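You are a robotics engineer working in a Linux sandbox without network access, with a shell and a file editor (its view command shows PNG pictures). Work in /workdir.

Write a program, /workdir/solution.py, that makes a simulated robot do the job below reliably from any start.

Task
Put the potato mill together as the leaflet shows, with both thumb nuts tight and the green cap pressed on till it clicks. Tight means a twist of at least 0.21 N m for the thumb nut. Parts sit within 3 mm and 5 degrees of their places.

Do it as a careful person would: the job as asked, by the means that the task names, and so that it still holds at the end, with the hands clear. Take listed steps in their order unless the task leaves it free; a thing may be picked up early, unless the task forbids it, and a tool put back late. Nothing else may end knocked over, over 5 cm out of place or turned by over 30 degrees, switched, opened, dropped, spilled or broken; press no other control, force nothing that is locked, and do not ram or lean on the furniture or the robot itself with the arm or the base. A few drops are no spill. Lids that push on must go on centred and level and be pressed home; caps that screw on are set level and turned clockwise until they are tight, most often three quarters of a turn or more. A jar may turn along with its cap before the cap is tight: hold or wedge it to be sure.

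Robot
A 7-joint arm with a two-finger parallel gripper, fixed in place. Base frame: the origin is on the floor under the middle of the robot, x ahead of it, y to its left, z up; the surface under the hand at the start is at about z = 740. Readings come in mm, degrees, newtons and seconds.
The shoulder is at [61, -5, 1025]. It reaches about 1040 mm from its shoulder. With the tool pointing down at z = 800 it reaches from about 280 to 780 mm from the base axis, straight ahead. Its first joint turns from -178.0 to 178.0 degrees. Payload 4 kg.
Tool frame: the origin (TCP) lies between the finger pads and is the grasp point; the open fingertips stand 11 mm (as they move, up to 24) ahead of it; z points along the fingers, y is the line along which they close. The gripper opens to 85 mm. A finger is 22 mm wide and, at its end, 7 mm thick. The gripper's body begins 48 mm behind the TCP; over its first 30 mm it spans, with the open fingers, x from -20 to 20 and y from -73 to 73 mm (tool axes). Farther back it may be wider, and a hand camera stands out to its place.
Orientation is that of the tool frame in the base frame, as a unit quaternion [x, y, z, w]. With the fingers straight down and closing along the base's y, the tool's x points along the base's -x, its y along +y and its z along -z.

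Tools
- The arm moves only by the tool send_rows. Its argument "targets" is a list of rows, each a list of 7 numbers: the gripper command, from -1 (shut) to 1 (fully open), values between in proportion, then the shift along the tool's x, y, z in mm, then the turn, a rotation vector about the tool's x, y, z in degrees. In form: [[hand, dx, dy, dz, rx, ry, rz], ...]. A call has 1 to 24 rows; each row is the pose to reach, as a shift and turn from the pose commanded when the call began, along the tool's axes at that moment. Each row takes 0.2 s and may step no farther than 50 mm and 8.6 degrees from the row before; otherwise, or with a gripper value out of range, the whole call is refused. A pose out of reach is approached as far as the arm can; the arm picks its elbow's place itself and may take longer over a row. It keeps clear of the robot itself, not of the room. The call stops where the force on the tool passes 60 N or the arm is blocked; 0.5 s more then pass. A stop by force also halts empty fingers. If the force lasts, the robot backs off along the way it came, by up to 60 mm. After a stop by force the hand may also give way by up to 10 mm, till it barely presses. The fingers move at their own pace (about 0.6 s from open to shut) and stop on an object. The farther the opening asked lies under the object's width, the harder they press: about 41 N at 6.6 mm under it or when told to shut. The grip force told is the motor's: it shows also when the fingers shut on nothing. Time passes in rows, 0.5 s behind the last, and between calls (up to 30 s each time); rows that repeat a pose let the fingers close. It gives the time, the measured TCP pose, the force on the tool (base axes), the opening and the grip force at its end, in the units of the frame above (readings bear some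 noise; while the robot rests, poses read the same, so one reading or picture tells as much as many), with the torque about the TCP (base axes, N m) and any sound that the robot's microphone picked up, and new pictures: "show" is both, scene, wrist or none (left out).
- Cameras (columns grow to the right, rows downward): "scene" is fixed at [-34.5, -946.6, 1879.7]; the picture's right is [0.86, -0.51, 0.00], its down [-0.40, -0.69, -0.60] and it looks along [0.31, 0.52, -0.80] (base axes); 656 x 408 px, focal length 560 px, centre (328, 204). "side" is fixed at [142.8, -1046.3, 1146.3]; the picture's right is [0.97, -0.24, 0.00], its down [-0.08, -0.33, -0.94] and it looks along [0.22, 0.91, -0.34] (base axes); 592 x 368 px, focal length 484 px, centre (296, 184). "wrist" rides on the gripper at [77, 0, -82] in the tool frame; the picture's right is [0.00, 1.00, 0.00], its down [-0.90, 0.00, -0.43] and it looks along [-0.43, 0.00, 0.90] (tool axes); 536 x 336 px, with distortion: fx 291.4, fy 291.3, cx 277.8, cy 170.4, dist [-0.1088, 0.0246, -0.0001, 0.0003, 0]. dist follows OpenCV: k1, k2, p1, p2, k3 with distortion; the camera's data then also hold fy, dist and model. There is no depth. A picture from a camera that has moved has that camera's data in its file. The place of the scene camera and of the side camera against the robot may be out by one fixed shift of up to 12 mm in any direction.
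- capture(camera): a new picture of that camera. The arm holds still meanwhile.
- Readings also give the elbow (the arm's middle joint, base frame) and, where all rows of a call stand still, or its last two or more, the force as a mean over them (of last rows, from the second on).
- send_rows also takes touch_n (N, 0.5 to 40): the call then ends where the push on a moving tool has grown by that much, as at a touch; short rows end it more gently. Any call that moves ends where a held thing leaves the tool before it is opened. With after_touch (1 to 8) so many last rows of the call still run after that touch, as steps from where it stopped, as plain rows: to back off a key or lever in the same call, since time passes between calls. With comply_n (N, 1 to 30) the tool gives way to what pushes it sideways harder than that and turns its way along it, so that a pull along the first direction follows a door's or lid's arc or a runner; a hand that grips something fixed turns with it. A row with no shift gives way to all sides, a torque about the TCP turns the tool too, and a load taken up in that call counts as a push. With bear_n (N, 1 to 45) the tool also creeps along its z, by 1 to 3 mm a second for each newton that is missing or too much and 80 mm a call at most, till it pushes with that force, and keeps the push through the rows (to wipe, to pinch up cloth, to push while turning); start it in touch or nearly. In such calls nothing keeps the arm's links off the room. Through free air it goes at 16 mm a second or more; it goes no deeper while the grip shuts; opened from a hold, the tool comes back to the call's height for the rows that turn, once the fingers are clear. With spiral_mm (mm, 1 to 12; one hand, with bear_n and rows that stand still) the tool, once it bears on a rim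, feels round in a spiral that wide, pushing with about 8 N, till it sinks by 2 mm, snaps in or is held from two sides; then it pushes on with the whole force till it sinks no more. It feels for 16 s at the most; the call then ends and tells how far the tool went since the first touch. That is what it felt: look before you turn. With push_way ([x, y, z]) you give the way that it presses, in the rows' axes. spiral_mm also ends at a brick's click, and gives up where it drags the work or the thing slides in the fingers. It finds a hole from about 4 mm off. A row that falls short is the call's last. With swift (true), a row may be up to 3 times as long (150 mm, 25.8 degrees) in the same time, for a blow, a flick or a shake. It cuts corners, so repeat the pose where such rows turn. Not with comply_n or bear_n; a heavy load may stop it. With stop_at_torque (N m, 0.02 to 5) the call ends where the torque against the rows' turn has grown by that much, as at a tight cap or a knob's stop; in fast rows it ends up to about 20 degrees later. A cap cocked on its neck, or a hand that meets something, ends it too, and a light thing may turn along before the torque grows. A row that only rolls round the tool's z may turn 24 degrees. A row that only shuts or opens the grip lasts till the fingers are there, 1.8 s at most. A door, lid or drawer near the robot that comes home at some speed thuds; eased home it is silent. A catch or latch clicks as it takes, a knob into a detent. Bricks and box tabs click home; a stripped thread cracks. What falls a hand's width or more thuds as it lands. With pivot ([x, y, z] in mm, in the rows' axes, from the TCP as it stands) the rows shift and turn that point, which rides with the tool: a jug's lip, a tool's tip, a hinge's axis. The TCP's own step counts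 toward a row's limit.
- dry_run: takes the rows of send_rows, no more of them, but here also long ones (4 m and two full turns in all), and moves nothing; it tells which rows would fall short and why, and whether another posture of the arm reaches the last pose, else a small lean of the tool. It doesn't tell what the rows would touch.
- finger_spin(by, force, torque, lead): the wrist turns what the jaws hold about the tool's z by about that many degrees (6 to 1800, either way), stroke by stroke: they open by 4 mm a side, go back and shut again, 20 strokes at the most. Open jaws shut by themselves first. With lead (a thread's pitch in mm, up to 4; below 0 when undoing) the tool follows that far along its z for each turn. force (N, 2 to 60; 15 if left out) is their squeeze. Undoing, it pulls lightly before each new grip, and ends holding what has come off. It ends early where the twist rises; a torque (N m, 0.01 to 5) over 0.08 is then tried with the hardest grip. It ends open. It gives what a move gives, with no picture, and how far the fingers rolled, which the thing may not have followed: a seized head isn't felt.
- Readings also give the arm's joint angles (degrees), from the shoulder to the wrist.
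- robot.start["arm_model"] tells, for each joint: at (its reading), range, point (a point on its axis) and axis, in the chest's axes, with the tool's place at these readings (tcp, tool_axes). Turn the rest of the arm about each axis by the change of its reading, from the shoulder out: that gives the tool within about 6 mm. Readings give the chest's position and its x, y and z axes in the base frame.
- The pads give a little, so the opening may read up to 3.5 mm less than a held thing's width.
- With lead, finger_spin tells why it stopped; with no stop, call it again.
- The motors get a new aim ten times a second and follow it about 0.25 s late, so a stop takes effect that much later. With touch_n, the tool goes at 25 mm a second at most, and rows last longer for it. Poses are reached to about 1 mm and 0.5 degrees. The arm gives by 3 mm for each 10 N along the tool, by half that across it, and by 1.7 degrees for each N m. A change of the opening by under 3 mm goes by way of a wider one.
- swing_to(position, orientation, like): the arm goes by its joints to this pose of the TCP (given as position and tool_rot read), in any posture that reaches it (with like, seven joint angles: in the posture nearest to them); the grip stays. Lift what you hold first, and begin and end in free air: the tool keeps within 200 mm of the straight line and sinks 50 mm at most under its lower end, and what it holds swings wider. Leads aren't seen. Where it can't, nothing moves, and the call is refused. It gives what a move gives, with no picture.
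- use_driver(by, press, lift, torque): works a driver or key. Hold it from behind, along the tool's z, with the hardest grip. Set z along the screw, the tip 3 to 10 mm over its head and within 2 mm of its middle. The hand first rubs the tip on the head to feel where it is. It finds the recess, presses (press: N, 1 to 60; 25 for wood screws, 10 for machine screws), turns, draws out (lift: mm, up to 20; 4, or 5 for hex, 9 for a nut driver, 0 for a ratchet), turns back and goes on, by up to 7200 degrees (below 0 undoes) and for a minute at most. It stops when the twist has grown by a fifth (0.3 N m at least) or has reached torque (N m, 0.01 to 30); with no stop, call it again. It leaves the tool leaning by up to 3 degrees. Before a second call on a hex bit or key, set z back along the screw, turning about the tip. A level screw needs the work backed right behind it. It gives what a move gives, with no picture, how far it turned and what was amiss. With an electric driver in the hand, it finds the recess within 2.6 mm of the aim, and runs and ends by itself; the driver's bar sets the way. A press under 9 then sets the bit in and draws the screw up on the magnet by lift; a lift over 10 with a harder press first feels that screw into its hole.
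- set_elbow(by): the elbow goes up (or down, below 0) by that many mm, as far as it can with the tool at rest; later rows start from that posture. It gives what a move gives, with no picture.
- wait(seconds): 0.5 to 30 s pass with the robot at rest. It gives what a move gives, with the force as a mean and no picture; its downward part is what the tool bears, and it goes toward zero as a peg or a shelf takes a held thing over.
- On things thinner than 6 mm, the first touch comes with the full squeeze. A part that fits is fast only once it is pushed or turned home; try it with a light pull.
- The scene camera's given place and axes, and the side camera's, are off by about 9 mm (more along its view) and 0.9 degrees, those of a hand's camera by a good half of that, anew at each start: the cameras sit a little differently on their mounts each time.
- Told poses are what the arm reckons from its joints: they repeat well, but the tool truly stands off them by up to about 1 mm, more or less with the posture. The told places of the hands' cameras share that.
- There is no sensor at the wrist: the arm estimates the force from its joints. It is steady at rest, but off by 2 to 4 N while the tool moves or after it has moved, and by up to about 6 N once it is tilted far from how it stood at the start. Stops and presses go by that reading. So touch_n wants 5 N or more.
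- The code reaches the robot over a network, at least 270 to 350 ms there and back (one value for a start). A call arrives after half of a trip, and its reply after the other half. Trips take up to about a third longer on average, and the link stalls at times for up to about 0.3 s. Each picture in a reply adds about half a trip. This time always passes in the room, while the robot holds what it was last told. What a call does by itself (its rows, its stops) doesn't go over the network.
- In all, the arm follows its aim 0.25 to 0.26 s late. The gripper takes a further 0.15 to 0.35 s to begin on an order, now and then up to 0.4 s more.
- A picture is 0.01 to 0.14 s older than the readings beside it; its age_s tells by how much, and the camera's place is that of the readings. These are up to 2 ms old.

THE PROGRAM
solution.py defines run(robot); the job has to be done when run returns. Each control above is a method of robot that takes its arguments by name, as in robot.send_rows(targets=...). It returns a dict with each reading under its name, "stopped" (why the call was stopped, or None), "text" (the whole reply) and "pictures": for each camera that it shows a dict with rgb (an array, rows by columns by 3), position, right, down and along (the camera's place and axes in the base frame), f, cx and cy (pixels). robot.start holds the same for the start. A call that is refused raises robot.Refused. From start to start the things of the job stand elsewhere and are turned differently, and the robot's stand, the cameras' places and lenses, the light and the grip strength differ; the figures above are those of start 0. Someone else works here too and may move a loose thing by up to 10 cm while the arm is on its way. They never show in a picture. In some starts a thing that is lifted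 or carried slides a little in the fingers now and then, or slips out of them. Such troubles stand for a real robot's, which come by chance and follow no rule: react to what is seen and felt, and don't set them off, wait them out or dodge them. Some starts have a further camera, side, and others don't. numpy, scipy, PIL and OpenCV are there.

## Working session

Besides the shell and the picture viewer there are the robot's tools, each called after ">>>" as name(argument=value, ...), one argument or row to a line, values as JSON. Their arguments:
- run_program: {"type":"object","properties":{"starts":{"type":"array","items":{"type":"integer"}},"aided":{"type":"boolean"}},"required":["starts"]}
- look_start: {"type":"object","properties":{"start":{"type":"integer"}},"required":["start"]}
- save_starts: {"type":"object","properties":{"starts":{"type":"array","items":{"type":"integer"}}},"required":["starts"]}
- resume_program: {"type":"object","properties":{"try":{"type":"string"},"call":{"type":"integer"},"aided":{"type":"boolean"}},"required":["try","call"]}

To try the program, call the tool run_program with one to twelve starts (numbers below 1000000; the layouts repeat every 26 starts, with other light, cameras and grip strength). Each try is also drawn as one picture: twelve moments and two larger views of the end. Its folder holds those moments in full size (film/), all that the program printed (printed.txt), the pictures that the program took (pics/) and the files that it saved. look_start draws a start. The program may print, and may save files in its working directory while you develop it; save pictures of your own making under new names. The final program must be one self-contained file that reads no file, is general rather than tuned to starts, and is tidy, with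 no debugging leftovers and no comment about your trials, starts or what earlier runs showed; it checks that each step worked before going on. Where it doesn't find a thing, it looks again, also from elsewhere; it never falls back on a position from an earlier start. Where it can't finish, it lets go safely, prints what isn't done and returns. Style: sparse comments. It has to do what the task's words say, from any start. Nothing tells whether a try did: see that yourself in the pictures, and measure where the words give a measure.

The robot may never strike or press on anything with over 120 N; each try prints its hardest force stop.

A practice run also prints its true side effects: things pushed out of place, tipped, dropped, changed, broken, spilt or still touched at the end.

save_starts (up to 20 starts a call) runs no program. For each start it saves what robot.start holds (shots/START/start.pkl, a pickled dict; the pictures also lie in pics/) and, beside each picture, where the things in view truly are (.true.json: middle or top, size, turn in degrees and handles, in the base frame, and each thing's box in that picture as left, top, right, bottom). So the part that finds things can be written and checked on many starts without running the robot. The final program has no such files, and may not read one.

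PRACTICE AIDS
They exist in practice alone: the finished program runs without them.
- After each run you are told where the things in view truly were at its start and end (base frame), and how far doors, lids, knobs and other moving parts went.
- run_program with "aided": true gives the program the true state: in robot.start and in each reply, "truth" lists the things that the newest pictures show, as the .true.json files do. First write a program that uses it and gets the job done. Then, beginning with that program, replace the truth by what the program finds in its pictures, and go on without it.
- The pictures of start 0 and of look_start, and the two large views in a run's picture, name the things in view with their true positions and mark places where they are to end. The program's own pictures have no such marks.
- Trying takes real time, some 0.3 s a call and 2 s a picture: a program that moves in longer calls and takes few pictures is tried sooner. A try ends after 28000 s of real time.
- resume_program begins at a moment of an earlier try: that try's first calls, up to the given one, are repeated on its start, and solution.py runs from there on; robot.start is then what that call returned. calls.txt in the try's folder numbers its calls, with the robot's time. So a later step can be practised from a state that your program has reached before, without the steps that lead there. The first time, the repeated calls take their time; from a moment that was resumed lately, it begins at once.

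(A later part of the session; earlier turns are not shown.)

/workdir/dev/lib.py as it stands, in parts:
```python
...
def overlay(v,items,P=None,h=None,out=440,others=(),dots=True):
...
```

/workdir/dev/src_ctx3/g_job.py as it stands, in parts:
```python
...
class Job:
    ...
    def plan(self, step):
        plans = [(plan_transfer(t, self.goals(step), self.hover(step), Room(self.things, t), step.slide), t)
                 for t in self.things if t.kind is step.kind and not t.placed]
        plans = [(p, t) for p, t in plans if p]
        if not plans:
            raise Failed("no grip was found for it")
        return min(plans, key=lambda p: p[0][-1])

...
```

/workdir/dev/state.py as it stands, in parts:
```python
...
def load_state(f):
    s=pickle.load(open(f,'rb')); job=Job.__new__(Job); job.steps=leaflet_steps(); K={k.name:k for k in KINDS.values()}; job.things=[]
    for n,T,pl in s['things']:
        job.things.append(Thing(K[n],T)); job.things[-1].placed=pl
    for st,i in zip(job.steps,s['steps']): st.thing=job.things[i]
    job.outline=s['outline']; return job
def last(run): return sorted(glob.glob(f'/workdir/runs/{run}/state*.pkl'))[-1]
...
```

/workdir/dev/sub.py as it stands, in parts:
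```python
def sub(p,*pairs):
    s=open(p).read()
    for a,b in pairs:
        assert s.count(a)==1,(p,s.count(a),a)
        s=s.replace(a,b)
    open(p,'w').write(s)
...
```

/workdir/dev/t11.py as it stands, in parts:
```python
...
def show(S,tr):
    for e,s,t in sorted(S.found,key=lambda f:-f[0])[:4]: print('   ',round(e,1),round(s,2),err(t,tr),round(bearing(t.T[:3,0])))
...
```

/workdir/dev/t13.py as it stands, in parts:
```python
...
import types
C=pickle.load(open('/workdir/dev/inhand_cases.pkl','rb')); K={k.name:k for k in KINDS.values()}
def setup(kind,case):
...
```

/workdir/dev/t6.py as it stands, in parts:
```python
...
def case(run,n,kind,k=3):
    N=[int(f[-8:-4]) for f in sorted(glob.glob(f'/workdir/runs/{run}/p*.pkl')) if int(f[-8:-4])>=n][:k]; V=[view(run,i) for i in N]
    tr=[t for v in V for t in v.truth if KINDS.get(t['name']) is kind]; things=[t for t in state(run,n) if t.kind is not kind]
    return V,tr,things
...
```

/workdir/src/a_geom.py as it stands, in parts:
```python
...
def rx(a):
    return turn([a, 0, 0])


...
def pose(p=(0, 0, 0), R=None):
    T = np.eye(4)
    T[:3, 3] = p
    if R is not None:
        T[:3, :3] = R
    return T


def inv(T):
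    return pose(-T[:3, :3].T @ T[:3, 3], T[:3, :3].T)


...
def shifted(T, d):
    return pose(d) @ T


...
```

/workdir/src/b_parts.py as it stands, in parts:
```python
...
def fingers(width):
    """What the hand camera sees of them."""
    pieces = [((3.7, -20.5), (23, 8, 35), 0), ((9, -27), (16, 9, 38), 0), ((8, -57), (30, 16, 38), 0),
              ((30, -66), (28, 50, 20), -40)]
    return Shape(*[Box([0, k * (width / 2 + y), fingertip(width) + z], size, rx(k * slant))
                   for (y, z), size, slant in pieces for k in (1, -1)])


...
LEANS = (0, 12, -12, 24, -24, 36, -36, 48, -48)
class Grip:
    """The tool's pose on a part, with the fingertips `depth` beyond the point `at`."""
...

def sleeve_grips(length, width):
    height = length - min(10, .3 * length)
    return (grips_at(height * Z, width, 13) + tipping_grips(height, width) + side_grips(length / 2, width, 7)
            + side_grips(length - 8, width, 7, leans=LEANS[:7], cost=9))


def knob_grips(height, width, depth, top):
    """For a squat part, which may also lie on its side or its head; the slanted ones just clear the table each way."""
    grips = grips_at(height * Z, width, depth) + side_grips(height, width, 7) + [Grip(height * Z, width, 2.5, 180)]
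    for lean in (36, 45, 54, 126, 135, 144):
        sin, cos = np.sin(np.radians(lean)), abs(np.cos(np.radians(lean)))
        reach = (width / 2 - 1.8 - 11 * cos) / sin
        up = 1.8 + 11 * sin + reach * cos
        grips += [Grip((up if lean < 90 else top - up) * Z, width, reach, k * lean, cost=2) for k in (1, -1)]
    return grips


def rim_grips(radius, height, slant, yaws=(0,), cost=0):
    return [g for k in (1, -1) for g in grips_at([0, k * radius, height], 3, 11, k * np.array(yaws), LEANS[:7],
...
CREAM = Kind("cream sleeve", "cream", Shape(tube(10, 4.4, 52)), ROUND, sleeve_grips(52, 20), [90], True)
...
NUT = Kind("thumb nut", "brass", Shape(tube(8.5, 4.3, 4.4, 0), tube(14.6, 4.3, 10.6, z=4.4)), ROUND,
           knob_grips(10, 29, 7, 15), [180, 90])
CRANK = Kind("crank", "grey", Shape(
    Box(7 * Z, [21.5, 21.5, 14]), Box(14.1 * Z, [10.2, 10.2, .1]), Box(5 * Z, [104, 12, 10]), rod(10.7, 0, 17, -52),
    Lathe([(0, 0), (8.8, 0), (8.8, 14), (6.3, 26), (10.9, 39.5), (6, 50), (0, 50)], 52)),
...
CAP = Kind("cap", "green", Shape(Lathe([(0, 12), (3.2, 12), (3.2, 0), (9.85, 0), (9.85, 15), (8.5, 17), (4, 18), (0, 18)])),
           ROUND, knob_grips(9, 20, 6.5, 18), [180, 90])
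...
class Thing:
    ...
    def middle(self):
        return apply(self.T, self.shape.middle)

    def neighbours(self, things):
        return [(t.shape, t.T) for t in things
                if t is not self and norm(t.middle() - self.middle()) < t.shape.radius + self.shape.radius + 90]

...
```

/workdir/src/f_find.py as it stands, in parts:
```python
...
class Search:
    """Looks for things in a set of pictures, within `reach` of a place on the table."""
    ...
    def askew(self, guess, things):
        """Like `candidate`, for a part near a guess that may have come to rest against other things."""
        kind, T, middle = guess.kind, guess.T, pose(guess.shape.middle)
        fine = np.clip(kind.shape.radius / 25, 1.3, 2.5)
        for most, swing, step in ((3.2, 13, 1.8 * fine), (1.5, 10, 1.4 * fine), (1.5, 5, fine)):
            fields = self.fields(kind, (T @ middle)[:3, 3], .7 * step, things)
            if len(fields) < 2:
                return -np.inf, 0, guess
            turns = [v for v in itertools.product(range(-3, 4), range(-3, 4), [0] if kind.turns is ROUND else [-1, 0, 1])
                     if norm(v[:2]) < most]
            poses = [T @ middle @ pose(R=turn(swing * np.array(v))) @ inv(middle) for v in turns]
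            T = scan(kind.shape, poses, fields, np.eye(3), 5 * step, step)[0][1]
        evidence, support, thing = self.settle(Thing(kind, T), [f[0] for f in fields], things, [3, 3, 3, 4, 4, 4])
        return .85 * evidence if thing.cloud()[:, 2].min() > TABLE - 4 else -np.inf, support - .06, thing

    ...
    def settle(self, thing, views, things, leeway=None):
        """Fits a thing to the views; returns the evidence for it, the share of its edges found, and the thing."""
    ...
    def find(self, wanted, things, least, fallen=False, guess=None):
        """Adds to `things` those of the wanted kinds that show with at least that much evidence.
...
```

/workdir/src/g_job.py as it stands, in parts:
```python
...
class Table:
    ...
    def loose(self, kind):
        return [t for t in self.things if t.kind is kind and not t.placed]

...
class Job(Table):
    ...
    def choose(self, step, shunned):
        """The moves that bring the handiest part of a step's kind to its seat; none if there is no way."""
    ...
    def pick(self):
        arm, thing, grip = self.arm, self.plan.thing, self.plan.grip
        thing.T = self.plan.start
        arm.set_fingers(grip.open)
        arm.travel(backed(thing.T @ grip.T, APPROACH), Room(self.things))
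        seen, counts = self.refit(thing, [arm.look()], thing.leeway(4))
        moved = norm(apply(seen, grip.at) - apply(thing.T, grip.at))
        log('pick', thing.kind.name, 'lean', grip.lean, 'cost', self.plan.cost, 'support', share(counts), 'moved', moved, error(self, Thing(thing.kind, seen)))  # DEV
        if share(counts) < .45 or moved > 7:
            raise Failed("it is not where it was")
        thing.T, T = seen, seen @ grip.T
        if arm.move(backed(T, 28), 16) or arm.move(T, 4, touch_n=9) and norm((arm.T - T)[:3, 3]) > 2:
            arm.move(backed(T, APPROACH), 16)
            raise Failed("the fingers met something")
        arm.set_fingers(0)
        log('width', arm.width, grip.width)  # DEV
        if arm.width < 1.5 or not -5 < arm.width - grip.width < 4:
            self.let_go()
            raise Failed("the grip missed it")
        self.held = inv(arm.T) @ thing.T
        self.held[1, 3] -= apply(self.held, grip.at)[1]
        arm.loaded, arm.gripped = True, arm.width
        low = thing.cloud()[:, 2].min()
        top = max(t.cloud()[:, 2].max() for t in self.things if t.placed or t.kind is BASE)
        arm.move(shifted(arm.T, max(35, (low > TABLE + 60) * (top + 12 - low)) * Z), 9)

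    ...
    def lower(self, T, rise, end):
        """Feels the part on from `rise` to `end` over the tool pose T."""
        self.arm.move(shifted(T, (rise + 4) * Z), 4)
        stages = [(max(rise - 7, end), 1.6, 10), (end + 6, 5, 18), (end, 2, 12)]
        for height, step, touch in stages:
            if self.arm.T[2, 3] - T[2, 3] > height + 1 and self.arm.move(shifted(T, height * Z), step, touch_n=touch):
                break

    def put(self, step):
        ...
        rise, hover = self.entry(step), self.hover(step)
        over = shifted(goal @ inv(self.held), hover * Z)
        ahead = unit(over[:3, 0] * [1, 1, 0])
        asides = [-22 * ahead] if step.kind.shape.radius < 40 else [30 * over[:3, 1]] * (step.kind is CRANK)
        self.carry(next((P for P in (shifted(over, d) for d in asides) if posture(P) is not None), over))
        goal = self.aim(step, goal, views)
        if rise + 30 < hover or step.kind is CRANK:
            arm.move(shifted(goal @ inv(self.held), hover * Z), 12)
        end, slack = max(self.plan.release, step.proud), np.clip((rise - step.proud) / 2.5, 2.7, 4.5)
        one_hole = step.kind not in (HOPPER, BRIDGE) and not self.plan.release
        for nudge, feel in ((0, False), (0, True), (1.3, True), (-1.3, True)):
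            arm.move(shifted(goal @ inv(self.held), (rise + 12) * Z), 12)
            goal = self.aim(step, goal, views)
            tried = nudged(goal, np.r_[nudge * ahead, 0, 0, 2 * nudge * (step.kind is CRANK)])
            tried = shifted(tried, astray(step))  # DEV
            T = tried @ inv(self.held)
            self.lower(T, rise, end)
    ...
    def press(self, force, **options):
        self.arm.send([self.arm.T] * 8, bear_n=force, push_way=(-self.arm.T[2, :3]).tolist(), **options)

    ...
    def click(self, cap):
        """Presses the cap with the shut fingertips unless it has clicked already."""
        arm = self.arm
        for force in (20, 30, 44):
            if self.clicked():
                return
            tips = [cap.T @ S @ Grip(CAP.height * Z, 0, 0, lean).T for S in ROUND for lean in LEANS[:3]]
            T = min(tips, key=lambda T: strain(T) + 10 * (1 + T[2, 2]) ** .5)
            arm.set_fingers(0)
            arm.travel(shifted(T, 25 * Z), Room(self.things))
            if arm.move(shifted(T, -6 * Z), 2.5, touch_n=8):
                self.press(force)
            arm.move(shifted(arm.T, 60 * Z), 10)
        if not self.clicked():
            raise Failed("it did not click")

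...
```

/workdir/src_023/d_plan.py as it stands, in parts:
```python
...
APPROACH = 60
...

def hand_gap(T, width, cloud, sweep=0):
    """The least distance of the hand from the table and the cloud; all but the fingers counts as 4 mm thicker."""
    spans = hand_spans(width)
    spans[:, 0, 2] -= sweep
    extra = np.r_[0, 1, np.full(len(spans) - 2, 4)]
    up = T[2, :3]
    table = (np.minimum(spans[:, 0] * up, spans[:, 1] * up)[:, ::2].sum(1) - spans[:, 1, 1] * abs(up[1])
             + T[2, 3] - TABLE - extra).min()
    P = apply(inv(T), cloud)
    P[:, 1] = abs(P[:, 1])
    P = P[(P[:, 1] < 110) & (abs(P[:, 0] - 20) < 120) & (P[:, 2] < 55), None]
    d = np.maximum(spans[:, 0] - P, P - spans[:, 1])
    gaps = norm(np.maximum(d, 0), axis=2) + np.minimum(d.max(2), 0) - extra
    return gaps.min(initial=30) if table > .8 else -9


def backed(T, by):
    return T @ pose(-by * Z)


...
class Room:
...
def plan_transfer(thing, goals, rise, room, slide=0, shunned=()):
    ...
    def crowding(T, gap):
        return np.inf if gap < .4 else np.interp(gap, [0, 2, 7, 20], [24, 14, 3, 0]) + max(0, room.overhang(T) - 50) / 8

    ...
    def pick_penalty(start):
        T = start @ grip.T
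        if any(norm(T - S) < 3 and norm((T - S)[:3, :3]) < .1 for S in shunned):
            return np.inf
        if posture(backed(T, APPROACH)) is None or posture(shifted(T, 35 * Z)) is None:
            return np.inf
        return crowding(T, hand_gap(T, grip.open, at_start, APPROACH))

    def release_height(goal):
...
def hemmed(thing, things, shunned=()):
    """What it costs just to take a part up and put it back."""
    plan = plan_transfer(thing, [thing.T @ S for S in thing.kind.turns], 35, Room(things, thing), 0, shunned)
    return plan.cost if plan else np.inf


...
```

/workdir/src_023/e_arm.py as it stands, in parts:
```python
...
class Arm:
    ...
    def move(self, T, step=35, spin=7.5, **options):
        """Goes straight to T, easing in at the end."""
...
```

View /tmp/a.png

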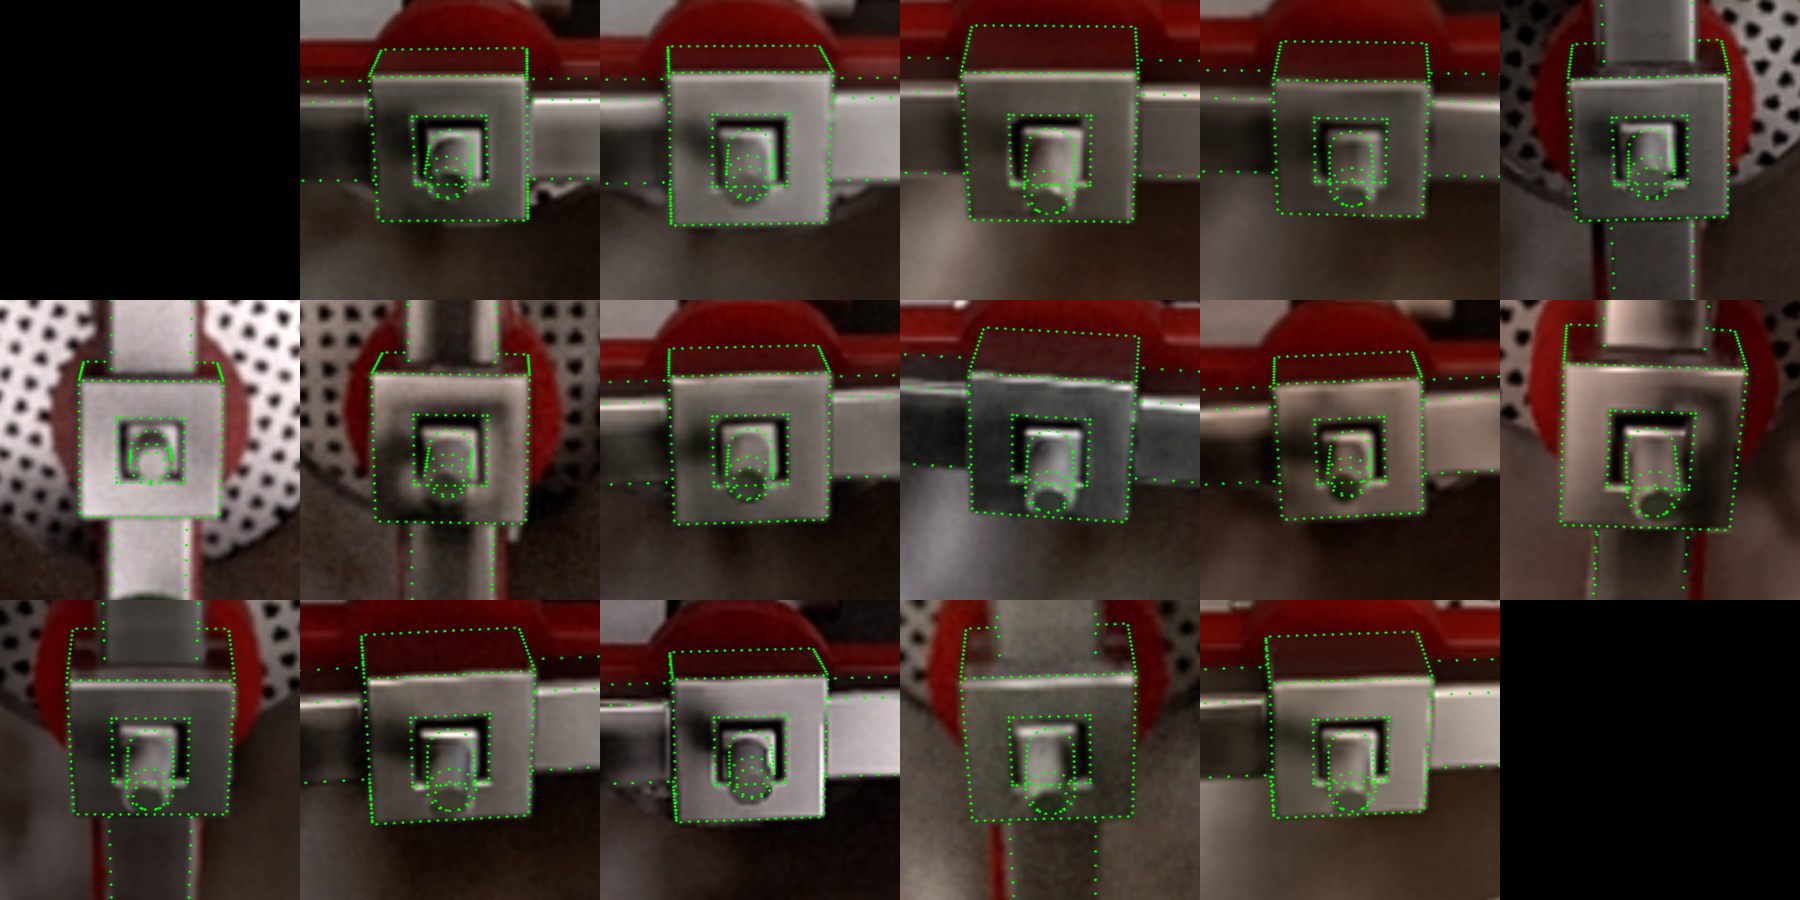

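```bash
cd /workdir; export OMP_NUM_THREADS=1 OPENBLAS_NUM_THREADS=1; grep -h '^END' runs/024_*/log.txt | cut -c60-200; for d in runs/024_* runs/023_*; do sed -n '/===== cap/,$p' $d/log.txt | grep '^down left' | head -2 | cut -c1-70; done;  cat > /tmp/e.py <<'E'
import sys; sys.path.insert(0,'/workdir/dev')
from sub import *
sub('/workdir/src/b_parts.py',("[10.2, 10.2, .1]","[9.7, 9.7, .1]"),
('''def sleeve_grips(length, width):''','''def end_grips(length, width):
    """Grips on the two ends of a round part that lies on its side."""
    return [Grip(length / 2 * Z, length, width / 2 - up, roll=roll, cost=9 + up) for roll in (90, -90) for up in (3, 6)]


def sleeve_grips(length, width):'''),
("leans=LEANS[:7], cost=9))","leans=LEANS[:7], cost=9) + end_grips(length, width))"),
('''    return grips


def rim_grips''','''    return grips + end_grips(top, width)


def rim_grips'''))
sub('/workdir/src/d_plan.py',
('''def hand_gap(T, width, cloud, sweep=0):
    """The least distance of the hand from the table and the cloud; all but the fingers counts as 4 mm thicker."""''',
'''def hand_gap(T, width, cloud, sweep=0, margin=4):
    """The least distance of the hand from the table and the cloud, less a margin for all but the fingers."""'''),
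("np.full(len(spans) - 2, 4)","np.full(len(spans) - 2, margin)"),
('''        return crowding(T, hand_gap(T, grip.open, at_start, APPROACH))
''','''        gap = hand_gap(T, grip.open, at_start, APPROACH)
        if -3 < gap < .4:
            return 16 + crowding(T, hand_gap(T, grip.open, at_start, APPROACH, 1))
        return crowding(T, gap)
'''))
sub('/workdir/src/g_job.py',
("if arm.move(backed(T, 28), 16) or arm.move","if arm.move(backed(T, 28), 5, touch_n=14) or arm.move"),
("stages = [(max(rise - 7, end), 1.6, 10), (end + 6, 5, 18), (end, 2, 12)]","stages = [(rise - 7, 1.6, 10), (end + 6, 5, 18), (end, 2, 12)] if rise > end + 10 else [(end, 1.4, 9)]"),
("end, slack = max(self.plan.release, step.proud), np.clip((rise - step.proud) / 2.5, 2.7, 4.5)",
 "end, slack = max(self.plan.release, step.proud), {CAP: 1.8, NUT: 2.7}.get(step.kind, np.clip(rise / 2.5, 3.2, 4.5))"),
('''            if arm.move(shifted(T, -6 * Z), 2.5, touch_n=8):
                self.press(force)
            arm.move(shifted(arm.T, 60 * Z), 10)
''','''            touched = arm.move(shifted(T, -6 * Z), 2.5, touch_n=8)
            if touched:
                self.press(force)
            arm.move(shifted(arm.T, 60 * Z), 10)
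'''.replace("touched = arm.move(shifted(T, -6 * Z), 2.5, touch_n=8)\n            if touched:","if arm.move(shifted(T, -6 * Z), 2.5, touch_n=8):")))
sub('/workdir/src/f_find.py',
('''        evidence, support, thing = self.settle(Thing(kind, T), [f[0] for f in fields], things, [3, 3, 3, 4, 4, 4])
''','''        views, leeway = [f[0] for f in fields], [3, 3, 3, 4, 4, 4]
        found = [self.settle(Thing(kind, T), views, things, leeway)]
        if kind in (CAP, NUT):
            over = found[0][2].T @ middle @ pose(R=rx(180)) @ inv(middle)
            found += [self.settle(Thing(kind, shifted(over, h * over[:3, 2])), views, things, leeway) for h in (-3, 0, 3)]
        evidence, support, thing = max(found, key=lambda f: f[0])
'''))
E
python /tmp/e.py; cd dev; cat > /tmp/t.py <<'E'
import sys; sys.path.insert(0,'/workdir/dev')
from t11 import *
from state import *
run='024_start38'
V,tr,things=case(run,555,CAP); S=Search(V,np.array([520,-142,0]),260); W=list(things); print(S.find([CAP],W,7,True)); show(S,tr); g=W[-1]
V,tr,things=case(run,562,CAP,4); S=Search(V,g.middle(),70); W=list(things); print(S.find([CAP],W,7,True,g)); show(S,tr)
ims=[overlay(v,[(CAP.shape,W[-1].T)],W[-1].middle(),25,300,others=W[-1].neighbours(things)) for v in V]+[overlay(v,[],W[-1].middle(),25,300) for v in V]
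cv2.imwrite('/tmp/a.png',np.vstack([np.hstack(ims[:4]),np.hstack(ims[4:])]))
job=load_state(last('024_start30')); step=next(s for s in job.steps if not s.thing); t0=time.time()
print([(round(m.grip.lean),m.grip.width,round(m.cost)) for m in job.choose(step,[])],time.time()-t0, hemmed(job.loose(CREAM)[0],job.things))
E
python /tmp/t.py
```

```text
 457.0, 872.0], 0), ('crank', [563.0, 456.0, 919.0], 5), ('d cap', [564.0, 457.0, 919.0], 0)]
 555.0, 872.0], 1), ('crank', [262.0, 555.0, 919.0], 3), ('d cap', [261.0, 554.0, 919.0], 1)]
68.0, 872.0], 1), ('crank', [49.0, 467.0, 919.0], 5), ('d cap', [48.0, 468.0, 918.0], 1)]
 347.0, 872.0], 1), ('crank', [550.0, 348.0, 919.0], 5), ('d cap', [550.0, 347.0, 918.0], 1)]
 600.0, 872.0], 0), ('crank', [114.0, 601.0, 919.0], 5), ('d cap', [113.0, 600.0, 919.0], 0)]
 484.0, 872.0], 0), ('crank', [192.0, 485.0, 919.0], 4), ('d cap', [191.0, 484.0, 918.0], 0)]
02.0, 872.0], 1), ('crank', [85.0, 603.0, 919.0], 5), ('d cap', [84.0, 602.0, 919.0], 1)]
 655.0, 872.0], 1), ('crank', [175.0, 656.0, 919.0], 5), ('d cap', [174.0, 656.0, 919.0], 1)]
 532.0, 872.0], 2), ('crank', [192.0, 531.0, 919.0], 4), ('d cap', [193.0, 532.0, 918.0], 2)]
 554.0, 872.0], 1), ('crank', [196.0, 555.0, 919.0], 5), ('d cap', [195.0, 554.0, 918.0], 1)]
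down left 0.1 rise 11.5 [-0.57, -0.41] [0.4, 0.8, -0.4]
down left 0.2 rise 11.5 [0.65, -0.16] [2.4, 0.7, 0.0]
down left 0.27 rise 11.5 [0.12, 0.12] [2.1, 0.6, 1.6]
down left -2.47 rise 11.5 [-0.26, 0.32] [-1.4, 3.6, 11.9]
down left 0.35 rise 11.5 [0.03, -0.21] [-0.8, 2.1, -0.7]
down left 0.21 rise 11.5 [0.0, 0.08] [-0.4, 1.3, 3.0]
down left 2.76 rise 11.5 [1.53, 0.16] [1.0, -0.9, 15.1]
down left 11.56 rise 11.5 [0.45, 0.3] [-2.1, -0.4, 2.0]
down left 0.24 rise 11.5 [0.03, 0.21] [-1.4, 3.5, 0.6]
down left -0.39 rise 11.5 [-0.39, 0.38] [1.2, -0.6, 0.9]
down left 1.01 rise 11.5 [0.54, 0.42] [1.9, 0.5, 1.9]
down left 0.35 rise 11.5 [0.08, -0.3] [-1.0, 0.0, 1.3]
down left -0.39 rise 11.5 [-0.2, -0.09] [-0.8, 1.8, 2.7]
down left 0.31 rise 11.5 [0.07, 0.11] [-0.9, -0.3, -0.9]
down left 0.17 rise 11.5 [-0.19, 0.23] [1.5, 0.6, -1.2]
down left 0.01 rise 11.5 [0.26, -0.17] [0.1, 0.7, -2.4]
down left 1.06 rise 11.5 [-0.18, -0.05] [0.8, -0.5, 1.9]
down left 0.35 rise 11.5 [-0.55, 0.05] [1.0, -1.0, 0.6]
[]
    30.5 0.86 ([-1.0, 0.0, 0.0], 176, 175) 0
    -3.8 0.0 ([-79.0, 45.0, 165.0], 176, 90) -151
    -7.7 0.31 ([-9.0, 1.0, 16.0], 176, 0) 0
    -9.8 0.0 ([-96.0, 23.0, 148.0], 176, 180) 0
[]
    33.4 0.87 ([-1.0, 0.0, 0.0], 176, 175) 0
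    30.1 0.84 ([-1.0, 0.0, -0.0], 176, 176) 0
    -2.6 0.0 ([19.0, 22.0, 148.0], 176, 0) 0
    -3.0 0.0 ([18.0, 21.0, 145.0], 176, 180) 0
[(66, 20, 34), (-45, 20, 14)] 44.61609983444214 inf
```

View /tmp/a.png

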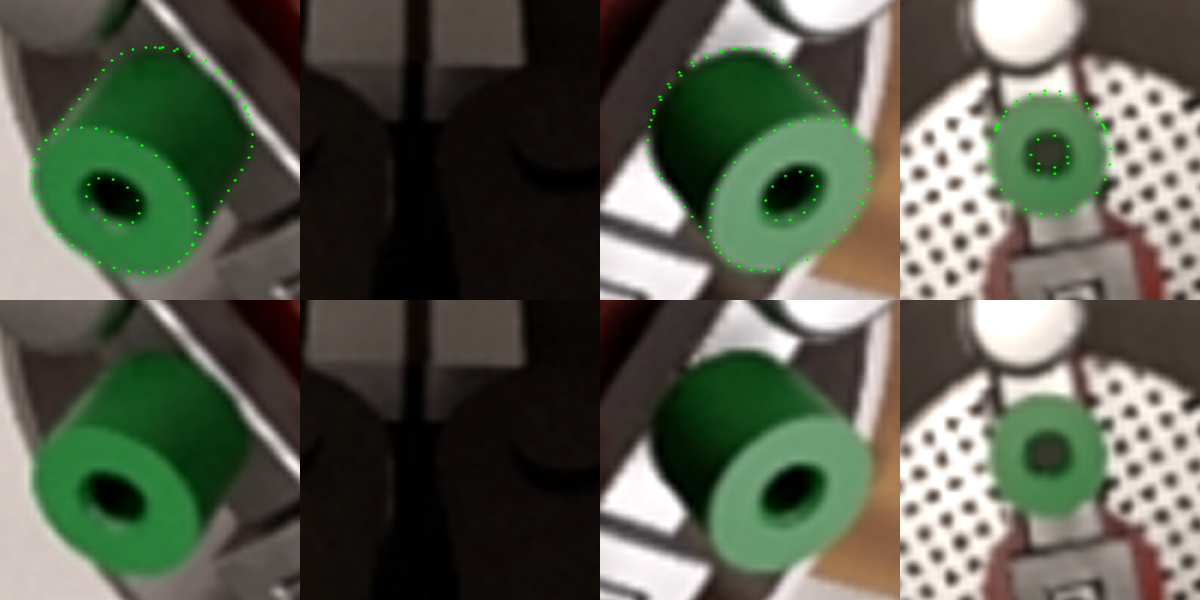

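```bash
cd /workdir; ls; cat build.sh; wc -l src/*.py
```

```text
__pycache__
build.sh
dev
pics
runs
shots
solution.py
src
src_013
src_023
start0
view
#!/bin/bash
# build.sh [extra dev files...] -> solution.py
cd /workdir; cat src/*.py "$@" > solution.py; python -m py_compile solution.py && wc -l solution.py
  221 src/a_geom.py
  208 src/b_parts.py
  133 src/c_view.py
  249 src/d_plan.py
  104 src/e_arm.py
  220 src/f_find.py
  610 src/g_job.py
 1745 total
```

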